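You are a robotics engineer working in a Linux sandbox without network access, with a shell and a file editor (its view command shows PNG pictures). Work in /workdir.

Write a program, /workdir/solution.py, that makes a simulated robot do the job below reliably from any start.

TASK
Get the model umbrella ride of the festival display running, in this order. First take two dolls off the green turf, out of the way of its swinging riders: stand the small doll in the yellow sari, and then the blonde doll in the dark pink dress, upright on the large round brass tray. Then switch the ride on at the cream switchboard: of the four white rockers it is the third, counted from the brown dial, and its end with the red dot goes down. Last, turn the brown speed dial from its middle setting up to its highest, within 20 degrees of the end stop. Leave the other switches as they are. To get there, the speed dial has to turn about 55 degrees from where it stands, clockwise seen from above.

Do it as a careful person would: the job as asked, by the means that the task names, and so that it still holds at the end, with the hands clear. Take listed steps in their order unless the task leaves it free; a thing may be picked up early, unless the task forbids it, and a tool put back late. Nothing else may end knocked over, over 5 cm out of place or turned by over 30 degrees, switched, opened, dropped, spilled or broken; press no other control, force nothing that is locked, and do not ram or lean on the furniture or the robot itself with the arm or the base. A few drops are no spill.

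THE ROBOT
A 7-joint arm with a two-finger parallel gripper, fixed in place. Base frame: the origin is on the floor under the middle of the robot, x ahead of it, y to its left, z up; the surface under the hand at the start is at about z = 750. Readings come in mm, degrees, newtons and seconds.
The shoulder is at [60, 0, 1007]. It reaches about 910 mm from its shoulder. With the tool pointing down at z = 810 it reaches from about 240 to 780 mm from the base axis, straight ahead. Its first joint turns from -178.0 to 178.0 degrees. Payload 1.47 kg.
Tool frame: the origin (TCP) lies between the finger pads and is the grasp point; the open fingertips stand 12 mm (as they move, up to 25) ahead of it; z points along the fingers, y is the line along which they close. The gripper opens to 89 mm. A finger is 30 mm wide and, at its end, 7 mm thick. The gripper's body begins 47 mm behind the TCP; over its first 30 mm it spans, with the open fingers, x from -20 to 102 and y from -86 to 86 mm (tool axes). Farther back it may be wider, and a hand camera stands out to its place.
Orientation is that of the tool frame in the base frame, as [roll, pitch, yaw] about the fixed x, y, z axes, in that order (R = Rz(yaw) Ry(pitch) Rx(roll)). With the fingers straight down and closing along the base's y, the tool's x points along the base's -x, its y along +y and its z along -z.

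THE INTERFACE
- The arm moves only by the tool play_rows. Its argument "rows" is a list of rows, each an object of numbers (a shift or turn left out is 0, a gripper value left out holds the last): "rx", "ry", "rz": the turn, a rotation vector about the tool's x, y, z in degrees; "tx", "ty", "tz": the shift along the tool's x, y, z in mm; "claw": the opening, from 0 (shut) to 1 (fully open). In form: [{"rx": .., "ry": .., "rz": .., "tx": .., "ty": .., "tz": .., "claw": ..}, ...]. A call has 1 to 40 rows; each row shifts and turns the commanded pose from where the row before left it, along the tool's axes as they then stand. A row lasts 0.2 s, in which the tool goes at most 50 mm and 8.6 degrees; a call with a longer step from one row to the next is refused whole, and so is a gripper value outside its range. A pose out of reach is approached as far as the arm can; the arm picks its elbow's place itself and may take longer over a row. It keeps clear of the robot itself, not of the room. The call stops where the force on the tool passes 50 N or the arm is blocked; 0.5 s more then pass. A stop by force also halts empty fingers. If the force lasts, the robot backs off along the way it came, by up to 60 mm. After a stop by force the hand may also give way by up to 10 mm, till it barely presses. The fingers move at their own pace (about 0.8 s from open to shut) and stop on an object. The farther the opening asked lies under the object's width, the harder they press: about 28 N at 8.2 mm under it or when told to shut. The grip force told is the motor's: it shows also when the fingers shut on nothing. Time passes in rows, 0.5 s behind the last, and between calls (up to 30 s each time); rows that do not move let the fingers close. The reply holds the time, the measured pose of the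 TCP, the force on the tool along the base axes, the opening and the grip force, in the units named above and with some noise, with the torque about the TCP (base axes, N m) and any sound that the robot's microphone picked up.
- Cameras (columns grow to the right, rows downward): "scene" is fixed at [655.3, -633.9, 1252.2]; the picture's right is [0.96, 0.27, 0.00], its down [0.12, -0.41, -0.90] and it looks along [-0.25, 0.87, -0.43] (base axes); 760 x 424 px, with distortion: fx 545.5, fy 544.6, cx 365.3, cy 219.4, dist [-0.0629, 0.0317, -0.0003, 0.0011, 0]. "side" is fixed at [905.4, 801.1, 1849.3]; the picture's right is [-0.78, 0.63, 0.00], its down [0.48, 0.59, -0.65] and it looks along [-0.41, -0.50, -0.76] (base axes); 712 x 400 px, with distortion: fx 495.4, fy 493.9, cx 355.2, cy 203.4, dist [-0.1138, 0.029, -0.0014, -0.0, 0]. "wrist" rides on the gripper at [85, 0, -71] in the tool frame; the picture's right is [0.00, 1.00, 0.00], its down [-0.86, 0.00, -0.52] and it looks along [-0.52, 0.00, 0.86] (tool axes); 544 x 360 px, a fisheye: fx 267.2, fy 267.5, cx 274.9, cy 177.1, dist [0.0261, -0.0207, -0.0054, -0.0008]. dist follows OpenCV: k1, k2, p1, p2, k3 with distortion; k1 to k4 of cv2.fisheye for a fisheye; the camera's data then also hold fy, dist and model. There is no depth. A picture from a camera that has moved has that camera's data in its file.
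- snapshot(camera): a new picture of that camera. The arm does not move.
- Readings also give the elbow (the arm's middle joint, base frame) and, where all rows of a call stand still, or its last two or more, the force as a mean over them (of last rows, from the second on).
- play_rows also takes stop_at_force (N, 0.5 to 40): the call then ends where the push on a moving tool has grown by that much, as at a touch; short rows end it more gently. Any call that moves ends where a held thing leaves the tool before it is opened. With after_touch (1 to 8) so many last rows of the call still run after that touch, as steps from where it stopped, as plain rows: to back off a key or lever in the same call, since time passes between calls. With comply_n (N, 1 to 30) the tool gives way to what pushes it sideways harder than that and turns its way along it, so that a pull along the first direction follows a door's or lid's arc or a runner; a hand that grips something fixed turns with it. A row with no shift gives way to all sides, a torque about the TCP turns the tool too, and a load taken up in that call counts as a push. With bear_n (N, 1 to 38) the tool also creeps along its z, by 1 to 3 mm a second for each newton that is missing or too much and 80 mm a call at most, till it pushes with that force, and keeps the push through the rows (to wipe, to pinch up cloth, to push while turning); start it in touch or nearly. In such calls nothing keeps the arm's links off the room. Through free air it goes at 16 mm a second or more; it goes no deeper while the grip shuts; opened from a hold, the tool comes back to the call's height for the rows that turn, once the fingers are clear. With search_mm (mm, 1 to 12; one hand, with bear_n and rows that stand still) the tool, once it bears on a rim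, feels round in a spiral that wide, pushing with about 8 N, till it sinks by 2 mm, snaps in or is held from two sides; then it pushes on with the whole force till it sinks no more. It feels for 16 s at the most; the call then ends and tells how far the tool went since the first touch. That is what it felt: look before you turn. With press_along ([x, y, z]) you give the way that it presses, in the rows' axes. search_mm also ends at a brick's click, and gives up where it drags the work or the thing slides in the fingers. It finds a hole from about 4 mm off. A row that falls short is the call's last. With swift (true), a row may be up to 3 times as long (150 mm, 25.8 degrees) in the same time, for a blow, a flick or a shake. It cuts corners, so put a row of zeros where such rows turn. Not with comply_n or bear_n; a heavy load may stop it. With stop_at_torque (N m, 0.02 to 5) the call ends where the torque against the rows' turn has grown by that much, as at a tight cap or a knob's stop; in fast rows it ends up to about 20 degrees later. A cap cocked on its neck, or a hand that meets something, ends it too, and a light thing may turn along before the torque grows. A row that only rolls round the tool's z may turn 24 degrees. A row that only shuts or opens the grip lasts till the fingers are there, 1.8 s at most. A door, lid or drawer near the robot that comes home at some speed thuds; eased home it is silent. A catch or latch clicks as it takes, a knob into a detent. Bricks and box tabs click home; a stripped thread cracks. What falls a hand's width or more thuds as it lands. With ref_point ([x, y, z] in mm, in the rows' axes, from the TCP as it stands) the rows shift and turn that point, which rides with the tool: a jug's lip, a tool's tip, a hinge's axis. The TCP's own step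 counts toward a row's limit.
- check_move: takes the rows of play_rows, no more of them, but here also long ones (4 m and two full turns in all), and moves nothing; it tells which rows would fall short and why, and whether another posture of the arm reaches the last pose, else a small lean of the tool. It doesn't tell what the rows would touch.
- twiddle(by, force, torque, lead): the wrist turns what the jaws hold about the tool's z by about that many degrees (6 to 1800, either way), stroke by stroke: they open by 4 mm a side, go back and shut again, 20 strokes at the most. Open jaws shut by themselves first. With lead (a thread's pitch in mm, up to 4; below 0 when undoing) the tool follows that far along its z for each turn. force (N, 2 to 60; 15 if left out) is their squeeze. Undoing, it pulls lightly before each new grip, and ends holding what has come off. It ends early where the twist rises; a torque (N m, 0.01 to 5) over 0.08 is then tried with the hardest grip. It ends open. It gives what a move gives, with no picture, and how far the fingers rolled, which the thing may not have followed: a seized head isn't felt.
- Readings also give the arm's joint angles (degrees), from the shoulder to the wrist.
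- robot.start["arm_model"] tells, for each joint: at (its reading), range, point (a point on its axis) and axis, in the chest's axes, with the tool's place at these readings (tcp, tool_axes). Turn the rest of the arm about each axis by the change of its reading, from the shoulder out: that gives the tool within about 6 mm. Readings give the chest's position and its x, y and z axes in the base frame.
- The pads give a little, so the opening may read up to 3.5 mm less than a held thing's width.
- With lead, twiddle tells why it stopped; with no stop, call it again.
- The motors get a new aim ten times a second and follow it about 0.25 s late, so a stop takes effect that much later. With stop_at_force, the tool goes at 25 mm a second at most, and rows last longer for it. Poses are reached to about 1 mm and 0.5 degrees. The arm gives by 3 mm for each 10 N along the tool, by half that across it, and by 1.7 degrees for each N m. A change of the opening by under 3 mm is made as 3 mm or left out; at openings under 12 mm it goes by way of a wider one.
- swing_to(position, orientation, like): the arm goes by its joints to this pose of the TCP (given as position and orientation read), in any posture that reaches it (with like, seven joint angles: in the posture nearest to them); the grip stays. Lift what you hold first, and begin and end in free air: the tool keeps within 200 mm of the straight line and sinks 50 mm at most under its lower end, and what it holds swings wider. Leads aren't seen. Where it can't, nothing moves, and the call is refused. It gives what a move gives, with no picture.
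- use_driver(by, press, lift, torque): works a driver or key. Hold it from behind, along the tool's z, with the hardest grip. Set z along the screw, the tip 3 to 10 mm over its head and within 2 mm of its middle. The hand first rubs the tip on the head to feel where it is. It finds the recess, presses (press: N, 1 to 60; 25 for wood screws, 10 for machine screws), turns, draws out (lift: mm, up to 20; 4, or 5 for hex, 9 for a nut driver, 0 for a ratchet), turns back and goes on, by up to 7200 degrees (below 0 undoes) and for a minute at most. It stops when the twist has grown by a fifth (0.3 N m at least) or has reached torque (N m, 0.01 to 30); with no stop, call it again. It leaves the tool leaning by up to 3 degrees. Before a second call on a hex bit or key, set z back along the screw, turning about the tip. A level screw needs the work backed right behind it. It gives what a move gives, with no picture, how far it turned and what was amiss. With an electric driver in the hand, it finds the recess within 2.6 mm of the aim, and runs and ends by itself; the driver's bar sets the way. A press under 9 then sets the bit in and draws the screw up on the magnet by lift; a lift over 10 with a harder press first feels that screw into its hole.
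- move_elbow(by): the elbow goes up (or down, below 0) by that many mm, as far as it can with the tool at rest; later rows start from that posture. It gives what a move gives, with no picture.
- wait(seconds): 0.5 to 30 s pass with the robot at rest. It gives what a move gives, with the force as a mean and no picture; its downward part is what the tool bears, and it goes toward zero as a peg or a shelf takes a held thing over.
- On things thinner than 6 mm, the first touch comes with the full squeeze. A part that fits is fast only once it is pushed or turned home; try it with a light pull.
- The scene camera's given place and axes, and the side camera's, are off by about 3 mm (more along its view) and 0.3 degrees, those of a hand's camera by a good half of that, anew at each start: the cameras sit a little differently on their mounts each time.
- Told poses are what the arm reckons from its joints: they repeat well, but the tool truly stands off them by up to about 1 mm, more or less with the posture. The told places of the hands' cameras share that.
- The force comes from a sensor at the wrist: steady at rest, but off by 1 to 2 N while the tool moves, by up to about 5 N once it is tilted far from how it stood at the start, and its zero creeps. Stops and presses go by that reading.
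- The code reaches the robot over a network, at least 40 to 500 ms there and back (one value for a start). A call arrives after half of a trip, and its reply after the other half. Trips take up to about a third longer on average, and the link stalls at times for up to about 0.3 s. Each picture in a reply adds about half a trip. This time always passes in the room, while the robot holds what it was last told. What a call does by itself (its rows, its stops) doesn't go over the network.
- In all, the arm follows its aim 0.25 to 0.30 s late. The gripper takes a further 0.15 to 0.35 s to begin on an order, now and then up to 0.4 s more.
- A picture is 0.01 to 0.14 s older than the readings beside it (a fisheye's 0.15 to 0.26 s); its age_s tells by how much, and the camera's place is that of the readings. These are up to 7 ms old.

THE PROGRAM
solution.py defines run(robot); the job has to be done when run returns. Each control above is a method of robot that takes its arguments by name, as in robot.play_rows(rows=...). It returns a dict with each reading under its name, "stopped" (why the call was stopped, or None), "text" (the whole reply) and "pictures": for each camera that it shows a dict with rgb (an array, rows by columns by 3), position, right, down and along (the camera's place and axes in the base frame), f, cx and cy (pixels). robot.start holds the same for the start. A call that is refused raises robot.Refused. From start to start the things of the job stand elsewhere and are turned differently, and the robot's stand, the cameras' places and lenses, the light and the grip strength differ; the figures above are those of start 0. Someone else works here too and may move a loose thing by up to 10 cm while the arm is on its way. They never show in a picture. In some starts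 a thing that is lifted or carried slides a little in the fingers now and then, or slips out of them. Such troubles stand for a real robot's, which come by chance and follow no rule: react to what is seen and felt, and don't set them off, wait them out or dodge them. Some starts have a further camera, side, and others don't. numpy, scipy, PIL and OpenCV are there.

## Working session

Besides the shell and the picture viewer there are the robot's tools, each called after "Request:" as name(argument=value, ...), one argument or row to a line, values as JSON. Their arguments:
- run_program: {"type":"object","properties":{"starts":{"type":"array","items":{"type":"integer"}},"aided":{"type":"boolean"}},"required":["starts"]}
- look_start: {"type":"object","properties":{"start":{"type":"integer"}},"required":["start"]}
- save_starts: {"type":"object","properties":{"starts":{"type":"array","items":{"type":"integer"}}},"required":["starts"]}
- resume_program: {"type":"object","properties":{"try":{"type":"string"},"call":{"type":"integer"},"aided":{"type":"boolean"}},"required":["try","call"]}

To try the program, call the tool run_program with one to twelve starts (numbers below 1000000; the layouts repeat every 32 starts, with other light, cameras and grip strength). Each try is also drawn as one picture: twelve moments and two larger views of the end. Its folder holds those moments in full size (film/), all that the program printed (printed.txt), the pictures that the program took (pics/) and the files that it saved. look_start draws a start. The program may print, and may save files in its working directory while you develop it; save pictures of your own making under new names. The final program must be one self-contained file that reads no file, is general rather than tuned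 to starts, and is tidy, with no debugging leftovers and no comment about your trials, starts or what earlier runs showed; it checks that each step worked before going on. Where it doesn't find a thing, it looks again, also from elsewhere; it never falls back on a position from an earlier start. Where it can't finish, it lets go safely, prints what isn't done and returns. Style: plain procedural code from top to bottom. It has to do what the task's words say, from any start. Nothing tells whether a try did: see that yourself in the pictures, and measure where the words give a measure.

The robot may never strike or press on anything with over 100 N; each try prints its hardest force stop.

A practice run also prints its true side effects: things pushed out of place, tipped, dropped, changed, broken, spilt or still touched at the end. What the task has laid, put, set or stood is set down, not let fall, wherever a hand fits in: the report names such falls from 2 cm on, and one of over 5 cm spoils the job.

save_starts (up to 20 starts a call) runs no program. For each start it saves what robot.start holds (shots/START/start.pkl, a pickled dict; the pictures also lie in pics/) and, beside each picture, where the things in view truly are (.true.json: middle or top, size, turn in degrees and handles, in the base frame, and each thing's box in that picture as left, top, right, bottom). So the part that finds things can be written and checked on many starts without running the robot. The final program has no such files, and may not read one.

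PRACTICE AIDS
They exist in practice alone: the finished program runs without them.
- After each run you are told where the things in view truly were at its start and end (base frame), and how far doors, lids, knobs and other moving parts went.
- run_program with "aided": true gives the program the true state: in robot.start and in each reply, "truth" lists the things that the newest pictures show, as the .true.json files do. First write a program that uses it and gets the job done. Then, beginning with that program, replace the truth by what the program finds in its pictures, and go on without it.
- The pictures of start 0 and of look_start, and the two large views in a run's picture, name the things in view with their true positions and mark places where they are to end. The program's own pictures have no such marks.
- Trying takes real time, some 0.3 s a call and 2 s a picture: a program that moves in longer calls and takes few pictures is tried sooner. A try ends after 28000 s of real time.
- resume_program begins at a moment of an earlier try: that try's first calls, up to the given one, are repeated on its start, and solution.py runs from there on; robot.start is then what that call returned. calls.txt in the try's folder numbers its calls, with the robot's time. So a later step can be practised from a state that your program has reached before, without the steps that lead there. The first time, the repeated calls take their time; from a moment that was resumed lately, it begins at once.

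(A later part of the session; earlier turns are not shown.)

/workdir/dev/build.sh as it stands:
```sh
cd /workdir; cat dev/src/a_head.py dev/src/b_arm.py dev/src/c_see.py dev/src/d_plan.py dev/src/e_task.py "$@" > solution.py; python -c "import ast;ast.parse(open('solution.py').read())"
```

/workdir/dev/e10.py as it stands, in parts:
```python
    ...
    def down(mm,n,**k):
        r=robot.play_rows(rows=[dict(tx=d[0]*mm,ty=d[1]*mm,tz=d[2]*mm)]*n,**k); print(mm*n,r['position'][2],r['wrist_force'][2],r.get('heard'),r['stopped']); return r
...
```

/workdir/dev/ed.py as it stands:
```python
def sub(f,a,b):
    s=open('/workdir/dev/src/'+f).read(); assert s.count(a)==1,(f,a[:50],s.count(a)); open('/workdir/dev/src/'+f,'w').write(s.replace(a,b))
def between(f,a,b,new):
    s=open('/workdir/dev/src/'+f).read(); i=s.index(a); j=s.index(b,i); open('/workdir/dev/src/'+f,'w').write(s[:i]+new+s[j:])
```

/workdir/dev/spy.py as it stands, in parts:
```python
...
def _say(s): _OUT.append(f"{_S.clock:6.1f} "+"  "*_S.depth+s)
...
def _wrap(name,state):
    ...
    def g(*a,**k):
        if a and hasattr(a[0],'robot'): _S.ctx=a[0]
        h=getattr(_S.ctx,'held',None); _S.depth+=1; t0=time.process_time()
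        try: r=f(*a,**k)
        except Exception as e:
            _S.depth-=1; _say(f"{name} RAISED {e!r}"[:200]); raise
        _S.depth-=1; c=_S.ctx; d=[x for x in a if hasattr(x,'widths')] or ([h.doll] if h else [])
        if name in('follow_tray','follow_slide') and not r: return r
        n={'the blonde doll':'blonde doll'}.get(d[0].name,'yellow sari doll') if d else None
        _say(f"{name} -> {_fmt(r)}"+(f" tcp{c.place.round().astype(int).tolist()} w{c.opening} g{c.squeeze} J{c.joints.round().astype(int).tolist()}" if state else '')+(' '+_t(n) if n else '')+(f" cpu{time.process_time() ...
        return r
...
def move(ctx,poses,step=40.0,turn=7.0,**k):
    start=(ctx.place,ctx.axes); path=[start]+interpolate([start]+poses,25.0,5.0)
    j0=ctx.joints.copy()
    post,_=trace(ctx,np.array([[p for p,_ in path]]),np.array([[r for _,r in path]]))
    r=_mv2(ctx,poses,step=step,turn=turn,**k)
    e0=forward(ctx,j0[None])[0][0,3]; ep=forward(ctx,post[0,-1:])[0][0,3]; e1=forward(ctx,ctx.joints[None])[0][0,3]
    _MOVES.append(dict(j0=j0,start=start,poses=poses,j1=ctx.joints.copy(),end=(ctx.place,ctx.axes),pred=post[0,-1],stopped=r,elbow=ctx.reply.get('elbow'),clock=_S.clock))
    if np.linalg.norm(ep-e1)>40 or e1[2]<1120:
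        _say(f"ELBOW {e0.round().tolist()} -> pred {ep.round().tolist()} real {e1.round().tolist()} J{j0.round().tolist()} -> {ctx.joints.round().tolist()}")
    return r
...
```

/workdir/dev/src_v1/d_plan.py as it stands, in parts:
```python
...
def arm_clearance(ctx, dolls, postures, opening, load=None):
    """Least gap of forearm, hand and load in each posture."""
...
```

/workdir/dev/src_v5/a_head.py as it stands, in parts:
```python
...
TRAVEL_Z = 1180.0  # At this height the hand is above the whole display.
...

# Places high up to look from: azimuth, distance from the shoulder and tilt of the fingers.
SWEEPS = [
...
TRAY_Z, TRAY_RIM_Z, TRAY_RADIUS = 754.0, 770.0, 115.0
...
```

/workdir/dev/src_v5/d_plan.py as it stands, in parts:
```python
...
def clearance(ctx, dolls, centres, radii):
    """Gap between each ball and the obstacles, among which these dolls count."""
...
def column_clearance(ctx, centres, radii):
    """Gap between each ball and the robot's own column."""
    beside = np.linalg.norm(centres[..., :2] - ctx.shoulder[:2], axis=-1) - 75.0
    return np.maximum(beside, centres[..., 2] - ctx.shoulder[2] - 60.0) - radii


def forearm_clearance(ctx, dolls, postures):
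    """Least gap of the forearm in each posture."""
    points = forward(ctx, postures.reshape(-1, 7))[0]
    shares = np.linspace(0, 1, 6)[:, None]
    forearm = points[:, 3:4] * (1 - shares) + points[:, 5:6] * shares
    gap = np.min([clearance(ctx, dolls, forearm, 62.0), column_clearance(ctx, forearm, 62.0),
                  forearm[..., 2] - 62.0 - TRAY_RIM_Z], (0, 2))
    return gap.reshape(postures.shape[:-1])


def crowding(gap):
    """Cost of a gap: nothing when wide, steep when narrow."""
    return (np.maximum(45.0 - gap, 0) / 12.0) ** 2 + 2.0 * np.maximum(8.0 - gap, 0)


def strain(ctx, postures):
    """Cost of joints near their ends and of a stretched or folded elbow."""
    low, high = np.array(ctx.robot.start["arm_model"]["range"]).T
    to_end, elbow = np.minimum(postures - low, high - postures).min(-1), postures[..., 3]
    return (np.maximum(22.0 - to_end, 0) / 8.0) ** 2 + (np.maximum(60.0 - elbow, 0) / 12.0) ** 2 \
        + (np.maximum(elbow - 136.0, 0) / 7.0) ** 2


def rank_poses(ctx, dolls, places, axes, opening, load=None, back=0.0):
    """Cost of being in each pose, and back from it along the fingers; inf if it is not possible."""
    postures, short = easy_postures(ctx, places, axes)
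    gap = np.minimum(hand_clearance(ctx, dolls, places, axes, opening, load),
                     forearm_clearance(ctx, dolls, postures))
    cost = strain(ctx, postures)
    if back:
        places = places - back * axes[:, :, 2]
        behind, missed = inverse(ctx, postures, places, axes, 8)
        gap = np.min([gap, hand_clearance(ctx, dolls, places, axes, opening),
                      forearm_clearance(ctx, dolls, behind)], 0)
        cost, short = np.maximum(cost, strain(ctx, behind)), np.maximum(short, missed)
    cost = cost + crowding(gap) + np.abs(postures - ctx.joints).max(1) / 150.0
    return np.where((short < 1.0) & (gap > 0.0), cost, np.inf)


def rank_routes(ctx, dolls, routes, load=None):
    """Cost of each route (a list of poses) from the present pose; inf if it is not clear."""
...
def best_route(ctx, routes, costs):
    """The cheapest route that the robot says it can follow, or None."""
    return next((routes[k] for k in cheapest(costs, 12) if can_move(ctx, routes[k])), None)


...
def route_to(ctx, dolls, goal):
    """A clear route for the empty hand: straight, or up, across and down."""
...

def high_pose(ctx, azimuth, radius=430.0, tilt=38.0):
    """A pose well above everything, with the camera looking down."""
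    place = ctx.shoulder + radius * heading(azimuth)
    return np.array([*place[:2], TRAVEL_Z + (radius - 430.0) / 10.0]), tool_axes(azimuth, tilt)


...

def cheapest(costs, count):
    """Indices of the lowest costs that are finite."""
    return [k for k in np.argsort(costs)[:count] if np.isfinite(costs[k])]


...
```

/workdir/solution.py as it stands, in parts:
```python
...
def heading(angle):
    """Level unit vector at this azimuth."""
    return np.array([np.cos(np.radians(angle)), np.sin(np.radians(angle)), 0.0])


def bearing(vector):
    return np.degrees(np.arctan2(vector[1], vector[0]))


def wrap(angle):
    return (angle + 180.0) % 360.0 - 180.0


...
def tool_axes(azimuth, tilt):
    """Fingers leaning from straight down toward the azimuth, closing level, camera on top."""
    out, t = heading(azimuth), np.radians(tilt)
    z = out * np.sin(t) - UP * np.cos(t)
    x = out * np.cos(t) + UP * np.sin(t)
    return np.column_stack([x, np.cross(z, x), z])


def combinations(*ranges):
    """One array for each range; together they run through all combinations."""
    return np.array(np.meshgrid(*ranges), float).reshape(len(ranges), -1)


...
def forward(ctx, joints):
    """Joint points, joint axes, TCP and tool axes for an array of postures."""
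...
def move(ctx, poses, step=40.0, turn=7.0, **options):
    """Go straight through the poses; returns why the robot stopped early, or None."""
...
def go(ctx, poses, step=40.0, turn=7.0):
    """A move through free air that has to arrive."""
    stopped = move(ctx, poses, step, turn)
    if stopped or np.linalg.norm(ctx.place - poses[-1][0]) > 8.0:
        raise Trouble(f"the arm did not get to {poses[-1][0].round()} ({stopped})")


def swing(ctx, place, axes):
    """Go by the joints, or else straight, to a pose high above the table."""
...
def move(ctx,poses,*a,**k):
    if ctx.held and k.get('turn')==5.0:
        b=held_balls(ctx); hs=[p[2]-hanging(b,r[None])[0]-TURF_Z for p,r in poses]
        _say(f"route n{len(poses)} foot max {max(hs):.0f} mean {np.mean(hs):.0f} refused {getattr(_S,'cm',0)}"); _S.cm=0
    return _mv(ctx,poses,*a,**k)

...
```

View /workdir/dev/t.png

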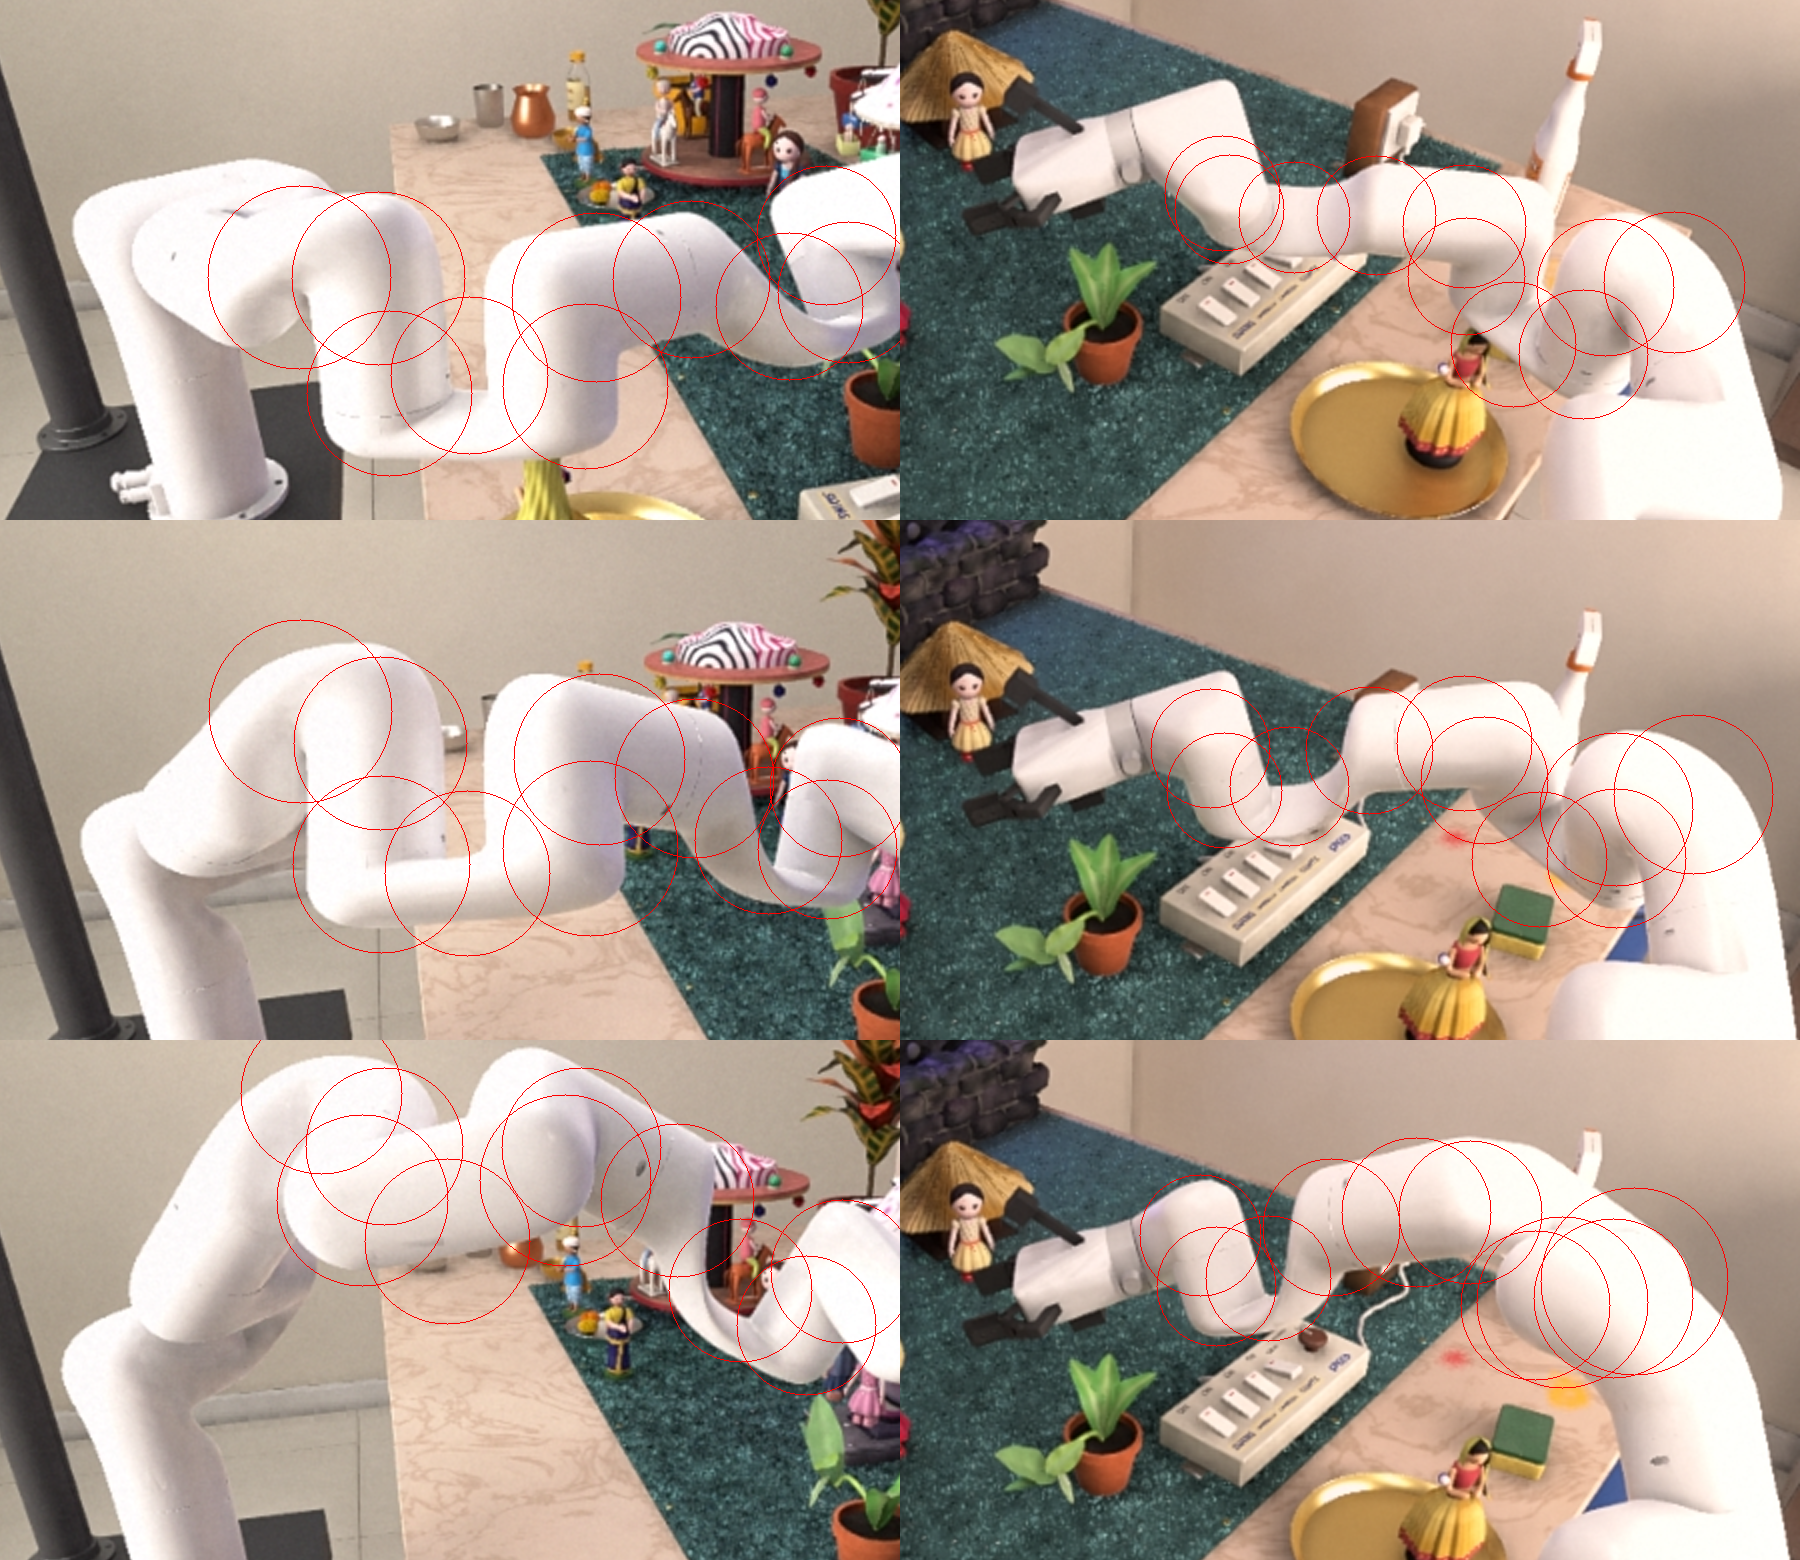

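```bash
cd /workdir/dev; cat > p1.py <<'E'
from ed import *
sub('a_head.py','''# Places high up to look from''','''# The arm as balls: a joint, and from its point so far along the forearm and along a joint's axis.
ARM_BALLS = [(2, 0, 3, 25), (3, 0, 3, -65), (3, 0, 3, 15), (3, 60, 3, -65), (5, -245, 3, -60),
             (5, -240, 3, 5), (5, -150, 3, 0), (5, -65, 5, -35), (5, 0, 5, -35), (5, 0, 5, 15)]
ARM_RADIUS = 55.0

# Places high up to look from''')
between('d_plan.py','def forearm_clearance','def crowding','''def arm_clearance(ctx, dolls, postures):
    """Least gap of the arm, from above the elbow to the wrist, in each posture."""
    points, hinges = forward(ctx, postures.reshape(-1, 7))[:2]
    arm = np.stack([points[:, joint] + along * hinges[:, 4] + aside * hinges[:, hinge]
                    for joint, along, hinge, aside in ARM_BALLS], 1)
    gap = np.min([clearance(ctx, dolls, arm, ARM_RADIUS), column_clearance(ctx, arm, ARM_RADIUS),
                  arm[..., 2] - ARM_RADIUS - TRAY_RIM_Z], (0, 2))
    return gap.reshape(postures.shape[:-1])


''')
s=open('src/d_plan.py').read().replace('forearm_clearance','arm_clearance'); open('src/d_plan.py','w').write(s)
between('d_plan.py','def strain','def rank_poses','''def strain(ctx, postures):
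    """Cost of joints near their ends and of a stretched, folded or swung-out elbow."""
    low, high = np.array(ctx.robot.start["arm_model"]["range"]).T
    to_end, elbow = np.minimum(postures - low, high - postures).min(-1), postures[..., 3]
    swung = np.abs(np.sin(np.radians(postures[..., 1:3])).prod(-1))
    excess = [(22.0 - to_end) / 8.0, (60.0 - elbow) / 12.0, (elbow - 136.0) / 7.0,
              (swung - 0.5) / 0.2]
    return (np.maximum(excess, 0.0) ** 2).sum(0)


''')
between('d_plan.py','def high_pose','def cheapest','''def high_pose(ctx, azimuth, radius=430.0, tilt=38.0, turn=0.0):
    """A pose well above everything, with the camera looking down."""
    place = ctx.shoulder + radius * heading(azimuth)
    place[2] = TRAVEL_Z + (radius - 430.0) / 10.0
    return place, tool_axes(azimuth + turn, tilt)


def pose_above(ctx, place, axes):
    """The high pose on the way to or from this pose, with the hand turned much the same."""
    azimuth = bearing(place - ctx.shoulder)
    turn = wrap(bearing(axes[:, 1]) + 90.0 - azimuth)
    return high_pose(ctx, azimuth, turn=np.clip(turn, -80.0, 80.0))


def withdraw(ctx):
    """Take the empty hand up above everything, edging out bit by bit where it has to."""
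    shifts = 60.0 * combinations([-1, 0, 1], [-1, 0, 1], [0.2, 1]).T
    for _ in range(6):
        if ctx.place[2] > TRAVEL_Z - 25.0:
            return
        goal = pose_above(ctx, ctx.place, ctx.axes)
        outer = high_pose(ctx, bearing(ctx.place - ctx.shoulder), 560.0, 70.0)
        route = route_to(ctx, ctx.dolls, goal) or route_to(ctx, ctx.dolls, outer)
        if route is None:
            routes = [[(ctx.place + shift, ctx.axes)] for shift in shifts]
            left = np.linalg.norm(ctx.place + shifts - goal[0], axis=1)
            route = best_route(ctx, routes, rank_routes(ctx, ctx.dolls, routes) + left / 8.0)
        if route is None:
            break
        move(ctx, route)
    swing(ctx, *goal)


def travel(ctx, goals):
    """Bring the empty hand to the first of the poses that it can get to, and tell which.

    A long way, a wide turn, or a way that fails, goes by a fresh posture high up.
    """
    for k, (place, axes) in enumerate(goals):
        near = np.linalg.norm((place - ctx.place)[:2]) < 300.0 and axes[:, 1] @ ctx.axes[:, 1] > 0.0
        route = route_to(ctx, ctx.dolls, (place, axes)) if near else None
        if route is None:
            withdraw(ctx)
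            swing(ctx, *pose_above(ctx, place, axes))
            route = route_to(ctx, ctx.dolls, (place, axes))
        if route:
            go(ctx, route)
            return k
    return None


''')
E
cat ed.py; python p1.py; cd ..; sh dev/build.sh; python dev/lint.py; grep -n "forearm" solution.py; sed -n '/^def rank_poses/,/^def best_route/p' solution.py
```

```text
def sub(f,a,b):
    s=open('/workdir/dev/src/'+f).read(); assert s.count(a)==1,(f,a[:50],s.count(a)); open('/workdir/dev/src/'+f,'w').write(s.replace(a,b))
def between(f,a,b,new):
    s=open('/workdir/dev/src/'+f).read(); i=s.index(a); j=s.index(b,i); open('/workdir/dev/src/'+f,'w').write(s[:i]+new+s[j:])
lint done 1654
24:# The arm as balls: a joint, and from its point so far along the forearm and along a joint's axis.
def rank_poses(ctx, dolls, places, axes, opening, load=None, back=0.0):
    """Cost of being in each pose, and back from it along the fingers; inf if it is not possible."""
    postures, short = easy_postures(ctx, places, axes)
    gap = np.minimum(hand_clearance(ctx, dolls, places, axes, opening, load),
                     arm_clearance(ctx, dolls, postures))
    cost = strain(ctx, postures)
    if back:
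        places = places - back * axes[:, :, 2]
        behind, missed = inverse(ctx, postures, places, axes, 8)
        gap = np.min([gap, hand_clearance(ctx, dolls, places, axes, opening),
                      arm_clearance(ctx, dolls, behind)], 0)
        cost, short = np.maximum(cost, strain(ctx, behind)), np.maximum(short, missed)
    cost = cost + crowding(gap) + np.abs(postures - ctx.joints).max(1) / 150.0
    return np.where((short < 1.0) & (gap > 0.0), cost, np.inf)


def rank_routes(ctx, dolls, routes, load=None):
    """Cost of each route (a list of poses) from the present pose; inf if it is not clear."""
    start = [(ctx.place, ctx.axes)]
    paths = [start + interpolate(start + route, 25.0, 5.0) for route in routes]
    paths = [path + path[-1:] * (max(map(len, paths)) - len(path)) for path in paths]
    places, axes = (np.array([[pose[k] for pose in path] for path in paths]) for k in (0, 1))
    postures, short = trace(ctx, places, axes)
    gaps = np.minimum(hand_clearance(ctx, dolls, places, axes, ctx.opening, load),
                      arm_clearance(ctx, dolls, postures))
    steps = np.abs(np.diff(postures, axis=1)).max(-1)
    cost = crowding(gaps.min(1)) + 0.05 * (crowding(gaps[:, 1:]) * (steps > 0.05)).sum(1) \
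        + strain(ctx, postures[:, 1:]).max(1) + steps.sum(1) / 100.0 \
        + (steps.max(1) / 15.0) ** 2 + np.minimum(short, 20.0)
    clear = gaps.min(1) >= np.minimum(4.0, np.minimum(gaps[:, 0], gaps[:, -1]) - 4.0)
    return np.where(clear, cost, np.inf)


def best_route(ctx, routes, costs):
```

```bash
cd /workdir; python - <<'E'
s=open('dev/spy.py').read()
a=s.index("    if np.linalg.norm(ep-e1)>40"); b=s.index("    return r\n_run2")
s=s[:a]+'''    sw=abs(np.prod(np.sin(np.radians(ctx.joints[1:3]))))
    gap=99 if ctx.room is None else min(arm_clearance(ctx,[d for d in ctx.dolls if not(ctx.held and d is ctx.held.doll)],np.vstack([post[0],ctx.joints])))
    if np.linalg.norm(ep-e1)>60 or sw>0.75 or gap<20:
        _say(f"ELBOW sw{sw:.2f} gap{gap:.0f} {e0.round().tolist()} -> pred {ep.round().tolist()} real {e1.round().tolist()} J{j0.round().tolist()} -> {ctx.joints.round().tolist()}")
'''+s[b:]
open('dev/spy.py','w').write(s)
E
sh dev/build.sh dev/spy.py; python -c "print([n%32 for n in (26,58,57,54,1001,1005,1010,1027)])"
```

```text
[26, 26, 25, 22, 9, 13, 18, 3]
```

Request:
run_program(
  starts=[26,58,57,54,1001,1005,1010,1027],
  aided=true,
)

```text
start 26: the program ran to its end; ended at 647 s after 442 calls; force stops 0; side effects: doll pink tipped; picture: runs/034_start26/film.png
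truly, at the start (base frame, mm): yellow sari doll middle [780.0, 305.0, 841.0], turned 48.0 degrees; large brass tray middle [380.0, -233.0, 760.0], turned 170.0 degrees; blonde doll middle [912.0, 26.0, 842.0], turned 86.0 degrees; umbrella switch middle [624.0, -282.0, 802.0], turned to -0.0 degrees (shut 0.0, open 24.0); speed dial middle [625.0, -443.0, 813.0], turned to 60.0 degrees (shut 0.0, open 120.0); small potted plant middle [706.0, -63.0, 825.0], turned -90.0 degrees; swing switch middle [624.0, -235.0, 802.0], turned to -0.0 degrees (shut 0.0, open 24.0)
truly, at the end (base frame, mm): yellow sari doll middle [343.0, -252.0, 839.0], turned -84.0 degrees; large brass tray middle [380.0, -233.0, 760.0], turned 170.0 degrees; blonde doll middle [811.0, -98.0, 786.0], turned 98.0 degrees; umbrella switch middle [624.0, -282.0, 802.0], turned to -0.0 degrees (shut 0.0, open 24.0); speed dial middle [625.0, -443.0, 813.0], turned to 60.0 degrees (shut 0.0, open 120.0); small potted plant middle [700.0, -64.0, 825.0], turned -92.0 degrees; swing switch middle [624.0, -235.0, 802.0], turned to -0.0 degrees (shut 0.0, open 24.0)
truly, parts that move: umbrella switch turns from 0 (shut) to 24 (open) degrees: -0 at the start, -0 to -0 on the way, -0 at the end; speed dial turns from 0 (shut) to 120 (open) degrees: 60 at the start, 60 to 60 on the way, 60 at the end; swing switch turns from 0 (shut) to 24 (open) degrees: -0 at the start, -0 to -0 on the way, -0 at the end; canopy tassel turns from -60 (shut) to 60 (open) degrees: 0 at the start, 0 to 0 on the way, 0 at the end; umbrella ride canopy turns from 0 (shut) to 360 (open) degrees: -0 at the start, -0 to -0 on the way, -0 at the end; blue-frocked doll rider turns from -70 (shut) to 70 (open) degrees: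 -0 at the start, -0 to -0 on the way, -0 at the end; rose-frocked doll rider turns from -70 (shut) to 70 (open) degrees: -0 at the start, -0 to -0 on the way, -0 at the end; black-hatted doll rider turns from -70 (shut) to 70 (open) degrees: 0 at the start, 0 to 0 on the way, 0 at the end
While standing the blonde doll on the tray: there is no clear way to carry the blonde doll.
While standing the blonde doll on the tray: there is no clear way to carry the blonde doll.
While standing the blonde doll on the tray: there is no clear way to carry the blonde doll.
While standing the blonde doll on the tray: there is no clear way to carry the blonde doll.
Not done: standing the blonde doll on the tray; switching the ride on; turning the dial up; taking the hand clear.

start 58: the program ran to its end; ended at 384 s after 216 calls; force stops 0; side effects: none; picture: runs/034_start58/film.png
truly, at the start (base frame, mm): yellow sari doll middle [780.0, 304.0, 841.0], turned 48.0 degrees; large brass tray middle [380.0, -233.0, 760.0], turned 170.0 degrees; blonde doll middle [912.0, 26.0, 842.0], turned 86.0 degrees; umbrella switch middle [624.0, -282.0, 802.0], turned to -0.0 degrees (shut 0.0, open 24.0); speed dial middle [625.0, -443.0, 813.0], turned to 60.0 degrees (shut 0.0, open 120.0); umbrella ride canopy middle [862.0, 169.0, 1041.0], turned to -0.0 degrees (shut 0.0, open 360.0); clay dancer figurine middle [591.0, 487.0, 823.0], turned 2.0 degrees; blue-frocked doll rider middle [806.0, 209.0, 868.0], turned to -0.0 degrees (shut -70.0, open 70.0)
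truly, at the end (base frame, mm): yellow sari doll middle [341.0, -263.0, 839.0], turned -93.0 degrees; large brass tray middle [380.0, -233.0, 760.0], turned 170.0 degrees; blonde doll middle [435.0, -197.0, 840.0], turned -81.0 degrees; umbrella switch middle [625.0, -282.0, 802.0], turned to 24.0 degrees (shut 0.0, open 24.0); speed dial middle [625.0, -443.0, 813.0], turned to 115.4 degrees (shut 0.0, open 120.0); blonde doll's right arm middle [413.0, -168.0, 849.0], turned to 61.9 degrees (shut 0.0, open 130.0); blonde doll's left arm middle [436.0, -219.0, 839.0], turned to 6.0 degrees (shut 0.0, open 130.0); swing switch middle [624.0, -235.0, 802.0], turned to -0.0 degrees (shut 0.0, open 24.0); carousel switch middle [624.0, -329.0, 802.0], turned to -0.0 degrees (shut 0.0, open 24.0)
truly, parts that move: umbrella switch turns from 0 (shut) to 24 (open) degrees: -0 at the start, -0 to 24 on the way, 24 at the end; speed dial turns from 0 (shut) to 120 (open) degrees: 60 at the start, 60 to 115.4 on the way, 115.4 at the end; umbrella ride canopy turns from 0 (shut) to 360 (open) degrees: -0 at the start, -0 to 2944.8 on the way, 2944.8 at the end; blue-frocked doll rider turns from -70 (shut) to 70 (open) degrees: -0 at the start, -0 to 3.2 on the way, 3.2 at the end; swing switch turns from 0 (shut) to 24 (open) degrees: -0 at the start, -0 to -0 on the way, -0 at the end; canopy tassel turns from -60 (shut) to 60 (open) degrees: 0 at the start, 0 to 0 on the way, 0 at the end; rose-frocked doll rider turns from -70 (shut) to 70 (open) degrees: -0 at the start, -0.5 to 3.2 on the way, 3.2 at the end; black-hatted doll rider turns from -70 (shut) to 70 (open) degrees: 0 at the start, 0 to 3.6 on the way, 3.6 at the end
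The job is done.

start 57: the program ran to its end; ended at 318 s after 186 calls; force stops 0; side effects: none; picture: runs/034_start57/film.png
truly, at the start (base frame, mm): yellow sari doll middle [704.0, 295.0, 841.0], turned 12.0 degrees; large brass tray middle [325.0, -32.0, 760.0], turned -96.0 degrees; blonde doll middle [810.0, -115.0, 842.0], turned 119.0 degrees; umbrella switch middle [574.0, -332.0, 802.0], turned to -0.0 degrees (shut 0.0, open 24.0); speed dial middle [575.0, -493.0, 813.0], turned to 60.0 degrees (shut 0.0, open 120.0); small potted plant middle [537.0, -114.0, 825.0], turned -90.0 degrees; swing switch middle [574.0, -285.0, 802.0], turned to -0.0 degrees (shut 0.0, open 24.0); sponge middle [300.0, -540.0, 766.0]
truly, at the end (base frame, mm): yellow sari doll middle [343.0, 13.0, 839.0], turned -105.0 degrees; large brass tray middle [325.0, -32.0, 760.0], turned -96.0 degrees; blonde doll middle [318.0, -91.0, 840.0], turned -112.0 degrees; umbrella switch middle [575.0, -332.0, 802.0], turned to 24.0 degrees (shut 0.0, open 24.0); speed dial middle [575.0, -493.0, 813.0], turned to 114.3 degrees (shut 0.0, open 120.0); blonde doll's left arm middle [307.0, -110.0, 839.0], turned to 6.0 degrees (shut 0.0, open 130.0); blonde doll's right arm middle [314.0, -54.0, 849.0], turned to 61.9 degrees (shut 0.0, open 130.0); swing switch middle [574.0, -285.0, 802.0], turned to -0.0 degrees (shut 0.0, open 24.0); small potted plant middle [534.0, -113.0, 825.0], turned -88.0 degrees; carousel switch middle [574.0, -379.0, 802.0], turned to -0.0 degrees (shut 0.0, open 24.0); lights switch middle [575.0, -426.0, 802.0], turned to 24.0 degrees (shut 0.0, open 24.0)
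truly, parts that move: umbrella switch turns from 0 (shut) to 24 (open) degrees: -0 at the start, -0 to 24 on the way, 24 at the end; speed dial turns from 0 (shut) to 120 (open) degrees: 60 at the start, 60 to 114.3 on the way, 114.3 at the end; swing switch turns from 0 (shut) to 24 (open) degrees: -0 at the start, -0 to -0 on the way, -0 at the end; carousel switch turns from 0 (shut) to 24 (open) degrees: -0 at the start, -0 to -0 on the way, -0 at the end; lights switch turns from 0 (shut) to 24 (open) degrees: 24 at the start, 24 to 24 on the way, 24 at the end; canopy tassel turns from -60 (shut) to 60 (open) degrees: 0 at the start, 0 to 0 on the way, 0 at the end; umbrella ride canopy turns from 0 (shut) to 360 (open) degrees: -0 at the start, -0 to 3103.3 on the way, 3103.3 at the end; rose-frocked doll rider turns from -70 (shut) to 70 (open) degrees: -0 at the start, -0 to 7.1 on the way, 3.2 at the end
The job is done.

start 54: the program ran to its end; ended at 328 s after 178 calls; force stops 0; side effects: none; picture: runs/034_start54/film.png
truly, at the start (base frame, mm): yellow sari doll middle [653.0, 310.0, 841.0], turned 163.0 degrees; large brass tray middle [333.0, -47.0, 760.0], turned 132.0 degrees; blonde doll middle [844.0, -164.0, 842.0], turned 35.0 degrees; umbrella switch middle [574.0, -232.0, 802.0], turned to -0.0 degrees (shut 0.0, open 24.0); speed dial middle [575.0, -393.0, 813.0], turned to 60.0 degrees (shut 0.0, open 120.0); sponge middle [300.0, -440.0, 766.0]; lights switch middle [575.0, -326.0, 802.0], turned to 24.0 degrees (shut 0.0, open 24.0); carousel switch middle [574.0, -279.0, 802.0], turned to -0.0 degrees (shut 0.0, open 24.0); spray bottle trigger middle [412.0, -785.0, 975.0], turned to -0.0 degrees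 (shut 0.0, open 20.0); swing switch middle [574.0, -185.0, 802.0], turned to -0.0 degrees (shut 0.0, open 24.0); ride switchboard cord middle [569.0, -574.0, 765.0]; spray bottle middle [400.0, -750.0, 885.0], turned 110.0 degrees; ride switchboard plug middle [595.0, -670.0, 835.0], turned -90.0 degrees
truly, at the end (base frame, mm): yellow sari doll middle [356.0, -4.0, 839.0], turned 53.0 degrees; large brass tray middle [333.0, -47.0, 760.0], turned 132.0 degrees; blonde doll middle [318.0, -94.0, 840.0], turned 109.0 degrees; umbrella switch middle [575.0, -232.0, 802.0], turned to 24.0 degrees (shut 0.0, open 24.0); speed dial middle [575.0, -393.0, 813.0], turned to 113.9 degrees (shut 0.0, open 120.0); blonde doll's right arm middle [345.0, -119.0, 849.0], turned to 61.9 degrees (shut 0.0, open 130.0); blonde doll's left arm middle [313.0, -72.0, 839.0], turned to 6.0 degrees (shut 0.0, open 130.0); carousel switch middle [574.0, -279.0, 802.0], turned to -0.0 degrees (shut 0.0, open 24.0); lights switch middle [575.0, -326.0, 802.0], turned to 24.0 degrees (shut 0.0, open 24.0); swing switch middle [574.0, -185.0, 802.0], turned to -0.0 degrees (shut 0.0, open 24.0)
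truly, parts that move: umbrella switch turns from 0 (shut) to 24 (open) degrees: -0 at the start, -0 to 24 on the way, 24 at the end; speed dial turns from 0 (shut) to 120 (open) degrees: 60 at the start, 60 to 113.9 on the way, 113.9 at the end; lights switch turns from 0 (shut) to 24 (open) degrees: 24 at the start, 24 to 24 on the way, 24 at the end; carousel switch turns from 0 (shut) to 24 (open) degrees: -0 at the start, -0 to -0 on the way, -0 at the end; spray bottle trigger turns from 0 (shut) to 20 (open) degrees: -0 at the start, -0 to -0 on the way, -0 at the end; swing switch turns from 0 (shut) to 24 (open) degrees: -0 at the start, -0 to -0 on the way, -0 at the end; canopy tassel turns from -60 (shut) to 60 (open) degrees: 0 at the start, 0 to 2.2 on the way, 2.2 at the end; umbrella ride canopy turns from 0 (shut) to 360 (open) degrees: -0 at the start, -0 to 2299.5 on the way, 2299.5 at the end
The job is done.

start 1001: the program ran to its end; ended at 340 s after 186 calls; force stops 0; side effects: none; picture: runs/034_start1001/film.png
truly, at the start (base frame, mm): yellow sari doll middle [781.0, 266.0, 841.0], turned 158.0 degrees; large brass tray middle [330.0, -168.0, 760.0], turned 87.0 degrees; blonde doll middle [801.0, -354.0, 842.0], turned -169.0 degrees; umbrella switch middle [574.0, -332.0, 802.0], turned to -0.0 degrees (shut 0.0, open 24.0); speed dial middle [575.0, -493.0, 813.0], turned to 60.0 degrees (shut 0.0, open 120.0); swing switch middle [574.0, -285.0, 802.0], turned to -0.0 degrees (shut 0.0, open 24.0); carousel switch middle [574.0, -379.0, 802.0], turned to -0.0 degrees (shut 0.0, open 24.0); lights switch middle [575.0, -426.0, 802.0], turned to 24.0 degrees (shut 0.0, open 24.0); small potted plant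 middle [573.0, -84.0, 825.0], turned -90.0 degrees
truly, at the end (base frame, mm): yellow sari doll middle [295.0, -203.0, 839.0], turned 43.0 degrees; large brass tray middle [330.0, -168.0, 760.0], turned 87.0 degrees; blonde doll middle [380.0, -135.0, 840.0], turned 70.0 degrees; umbrella switch middle [575.0, -332.0, 802.0], turned to 24.0 degrees (shut 0.0, open 24.0); speed dial middle [575.0, -493.0, 813.0], turned to 116.4 degrees (shut 0.0, open 120.0); blonde doll's right arm middle [386.0, -172.0, 849.0], turned to 61.9 degrees (shut 0.0, open 130.0); blonde doll's left arm middle [391.0, -116.0, 839.0], turned to 6.0 degrees (shut 0.0, open 130.0); swing switch middle [574.0, -285.0, 802.0], turned to -0.0 degrees (shut 0.0, open 24.0); carousel switch middle [574.0, -379.0, 802.0], turned to -0.0 degrees (shut 0.0, open 24.0); lights switch middle [575.0, -426.0, 802.0], turned to 24.0 degrees (shut 0.0, open 24.0)
truly, parts that move: umbrella switch turns from 0 (shut) to 24 (open) degrees: -0 at the start, -0 to 24 on the way, 24 at the end; speed dial turns from 0 (shut) to 120 (open) degrees: 60 at the start, 60 to 116.4 on the way, 116.4 at the end; swing switch turns from 0 (shut) to 24 (open) degrees: -0 at the start, -0 to -0 on the way, -0 at the end; carousel switch turns from 0 (shut) to 24 (open) degrees: -0 at the start, -0 to -0 on the way, -0 at the end; lights switch turns from 0 (shut) to 24 (open) degrees: 24 at the start, 24 to 24 on the way, 24 at the end; canopy tassel turns from -60 (shut) to 60 (open) degrees: 0 at the start, 0 to 0 on the way, 0 at the end; umbrella ride canopy turns from 0 (shut) to 360 (open) degrees: -0 at the start, -0 to 3145.5 on the way, 3145.5 at the end; rose-frocked doll rider turns from -70 (shut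) to 70 (open) degrees: -0 at the start, -0 to 9.3 on the way, 3.2 at the end
The job is done.

start 1005: the program ran to its end; ended at 291 s after 183 calls; force stops 0; side effects: none; picture: runs/034_start1005/film.png
truly, at the start (base frame, mm): yellow sari doll middle [534.0, 527.0, 841.0], turned 179.0 degrees; large brass tray middle [368.0, 57.0, 760.0], turned -6.0 degrees; blonde doll middle [898.0, -74.0, 842.0], turned -110.0 degrees; umbrella switch middle [574.0, -132.0, 802.0], turned to -0.0 degrees (shut 0.0, open 24.0); speed dial middle [575.0, -293.0, 813.0], turned to 60.0 degrees (shut 0.0, open 120.0); small potted plant middle [573.0, 135.0, 825.0], turned -90.0 degrees; swing switch middle [574.0, -85.0, 802.0], turned to -0.0 degrees (shut 0.0, open 24.0)
truly, at the end (base frame, mm): yellow sari doll middle [378.0, 100.0, 839.0], turned 55.0 degrees; large brass tray middle [368.0, 57.0, 760.0], turned -6.0 degrees; blonde doll middle [382.0, 2.0, 840.0], turned 35.0 degrees; umbrella switch middle [575.0, -132.0, 802.0], turned to 24.0 degrees (shut 0.0, open 24.0); speed dial middle [575.0, -293.0, 813.0], turned to 114.1 degrees (shut 0.0, open 120.0); blonde doll's right arm middle [366.0, -31.0, 849.0], turned to 61.9 degrees (shut 0.0, open 130.0); carousel switch middle [574.0, -179.0, 802.0], turned to -0.0 degrees (shut 0.0, open 24.0); lights switch middle [575.0, -226.0, 802.0], turned to 24.0 degrees (shut 0.0, open 24.0); blonde doll's left arm middle [402.0, 12.0, 839.0], turned to 6.0 degrees (shut 0.0, open 130.0); swing switch middle [574.0, -85.0, 802.0], turned to -0.0 degrees (shut 0.0, open 24.0)
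truly, parts that move: umbrella switch turns from 0 (shut) to 24 (open) degrees: -0 at the start, -0 to 24 on the way, 24 at the end; speed dial turns from 0 (shut) to 120 (open) degrees: 60 at the start, 59.8 to 114.1 on the way, 114.1 at the end; swing switch turns from 0 (shut) to 24 (open) degrees: -0 at the start, -0 to -0 on the way, -0 at the end; spray bottle trigger turns from 0 (shut) to 20 (open) degrees: -0 at the start, -0 to -0 on the way, -0 at the end; lights switch turns from 0 (shut) to 24 (open) degrees: 24 at the start, 24 to 24 on the way, 24 at the end; carousel switch turns from 0 (shut) to 24 (open) degrees: -0 at the start, -0 to -0 on the way, -0 at the end; canopy tassel turns from -60 (shut) to 60 (open) degrees: 0 at the start, 0 to 0 on the way, 0 at the end; umbrella ride canopy turns from 0 (shut) to 360 (open) degrees: -0 at the start, -0 to 2670.9 on the way, 2670.9 at the end
The job is done.

start 1010: the program ran to its end; ended at 299 s after 190 calls; force stops 0; side effects: none; picture: runs/034_start1010/film.png
truly, at the start (base frame, mm): yellow sari doll middle [596.0, 357.0, 841.0], turned 165.0 degrees; large brass tray middle [369.0, 278.0, 760.0], turned -12.0 degrees; blonde doll middle [865.0, 149.0, 842.0], turned 153.0 degrees; umbrella switch middle [574.0, -132.0, 802.0], turned to -0.0 degrees (shut 0.0, open 24.0); speed dial middle [575.0, -293.0, 813.0], turned to 60.0 degrees (shut 0.0, open 120.0); sponge middle [300.0, -340.0, 766.0]; lights switch middle [575.0, -226.0, 802.0], turned to 24.0 degrees (shut 0.0, open 24.0); carousel switch middle [574.0, -179.0, 802.0], turned to -0.0 degrees (shut 0.0, open 24.0); spray bottle trigger middle [412.0, -685.0, 975.0], turned to -0.0 degrees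 (shut 0.0, open 20.0); swing switch middle [574.0, -85.0, 802.0], turned to -0.0 degrees (shut 0.0, open 24.0); spray bottle middle [400.0, -650.0, 885.0], turned 110.0 degrees; ride switchboard cord middle [569.0, -474.0, 765.0]; ride switchboard plug middle [595.0, -570.0, 835.0], turned -90.0 degrees
truly, at the end (base frame, mm): yellow sari doll middle [369.0, 343.0, 839.0], turned -142.0 degrees; large brass tray middle [369.0, 278.0, 760.0], turned -12.0 degrees; blonde doll middle [384.0, 233.0, 840.0], turned -84.0 degrees; umbrella switch middle [575.0, -132.0, 802.0], turned to 24.0 degrees (shut 0.0, open 24.0); speed dial middle [575.0, -293.0, 813.0], turned to 113.9 degrees (shut 0.0, open 120.0); carousel switch middle [574.0, -179.0, 802.0], turned to -0.0 degrees (shut 0.0, open 24.0); lights switch middle [575.0, -226.0, 802.0], turned to 24.0 degrees (shut 0.0, open 24.0); swing switch middle [574.0, -85.0, 802.0], turned to -0.0 degrees (shut 0.0, open 24.0)
truly, parts that move: umbrella switch turns from 0 (shut) to 24 (open) degrees: -0 at the start, -0 to 24 on the way, 24 at the end; speed dial turns from 0 (shut) to 120 (open) degrees: 60 at the start, 60 to 113.9 on the way, 113.9 at the end; lights switch turns from 0 (shut) to 24 (open) degrees: 24 at the start, 24 to 24 on the way, 24 at the end; carousel switch turns from 0 (shut) to 24 (open) degrees: -0 at the start, -0 to -0 on the way, -0 at the end; spray bottle trigger turns from 0 (shut) to 20 (open) degrees: -0 at the start, -0 to -0 on the way, -0 at the end; swing switch turns from 0 (shut) to 24 (open) degrees: -0 at the start, -0 to -0 on the way, -0 at the end; canopy tassel turns from -60 (shut) to 60 (open) degrees: 0 at the start, 0 to 0 on the way, 0 at the end; umbrella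 ride canopy turns from 0 (shut) to 360 (open) degrees: -0 at the start, -0 to 2935.9 on the way, 2935.9 at the end
The job is done.

start 1027: the program ran to its end; ended at 283 s after 176 calls; force stops 0; side effects: none; picture: runs/034_start1027/film.png
truly, at the start (base frame, mm): yellow sari doll middle [544.0, 532.0, 841.0], turned -77.0 degrees; large brass tray middle [371.0, 136.0, 760.0], turned 11.0 degrees; blonde doll middle [876.0, 310.0, 842.0], turned 134.0 degrees; umbrella switch middle [574.0, 18.0, 802.0], turned to -0.0 degrees (shut 0.0, open 24.0); speed dial middle [575.0, -143.0, 813.0], turned to 60.0 degrees (shut 0.0, open 120.0)
truly, at the end (base frame, mm): yellow sari doll middle [364.0, 179.0, 839.0], turned 1.0 degrees; large brass tray middle [371.0, 136.0, 760.0], turned 11.0 degrees; blonde doll middle [401.0, 82.0, 840.0], turned -154.0 degrees; umbrella switch middle [576.0, 18.0, 802.0], turned to 24.0 degrees (shut 0.0, open 24.0); speed dial middle [575.0, -143.0, 813.0], turned to 113.7 degrees (shut 0.0, open 120.0); lights switch middle [576.0, -76.0, 802.0], turned to 24.0 degrees (shut 0.0, open 24.0); blonde doll's left arm middle [380.0, 75.0, 839.0], turned to 6.0 degrees (shut 0.0, open 130.0); carousel switch middle [574.0, -29.0, 802.0], turned to -0.0 degrees (shut 0.0, open 24.0); blonde doll's right arm middle [422.0, 113.0, 849.0], turned to 61.9 degrees (shut 0.0, open 130.0); swing switch middle [574.0, 65.0, 802.0], turned to -0.0 degrees (shut 0.0, open 24.0)
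truly, parts that move: umbrella switch turns from 0 (shut) to 24 (open) degrees: -0 at the start, -0 to 24 on the way, 24 at the end; speed dial turns from 0 (shut) to 120 (open) degrees: 60 at the start, 60 to 113.7 on the way, 113.7 at the end; spray bottle trigger turns from 0 (shut) to 20 (open) degrees: -0 at the start, -0 to -0 on the way, -0 at the end; lights switch turns from 0 (shut) to 24 (open) degrees: 24 at the start, 24 to 24 on the way, 24 at the end; carousel switch turns from 0 (shut) to 24 (open) degrees: -0 at the start, -0 to -0 on the way, -0 at the end; swing switch turns from 0 (shut) to 24 (open) degrees: -0 at the start, -0 to -0 on the way, -0 at the end; umbrella ride canopy turns from 0 (shut) to 360 (open) degrees: -0 at the start, -0 to 2032.4 on the way, 2032.4 at the end; blue-frocked doll rider turns from -70 (shut) to 70 (open) degrees: -0 at the start, -0 to 9.6 on the way, 3.2 at the end
The job is done.
```

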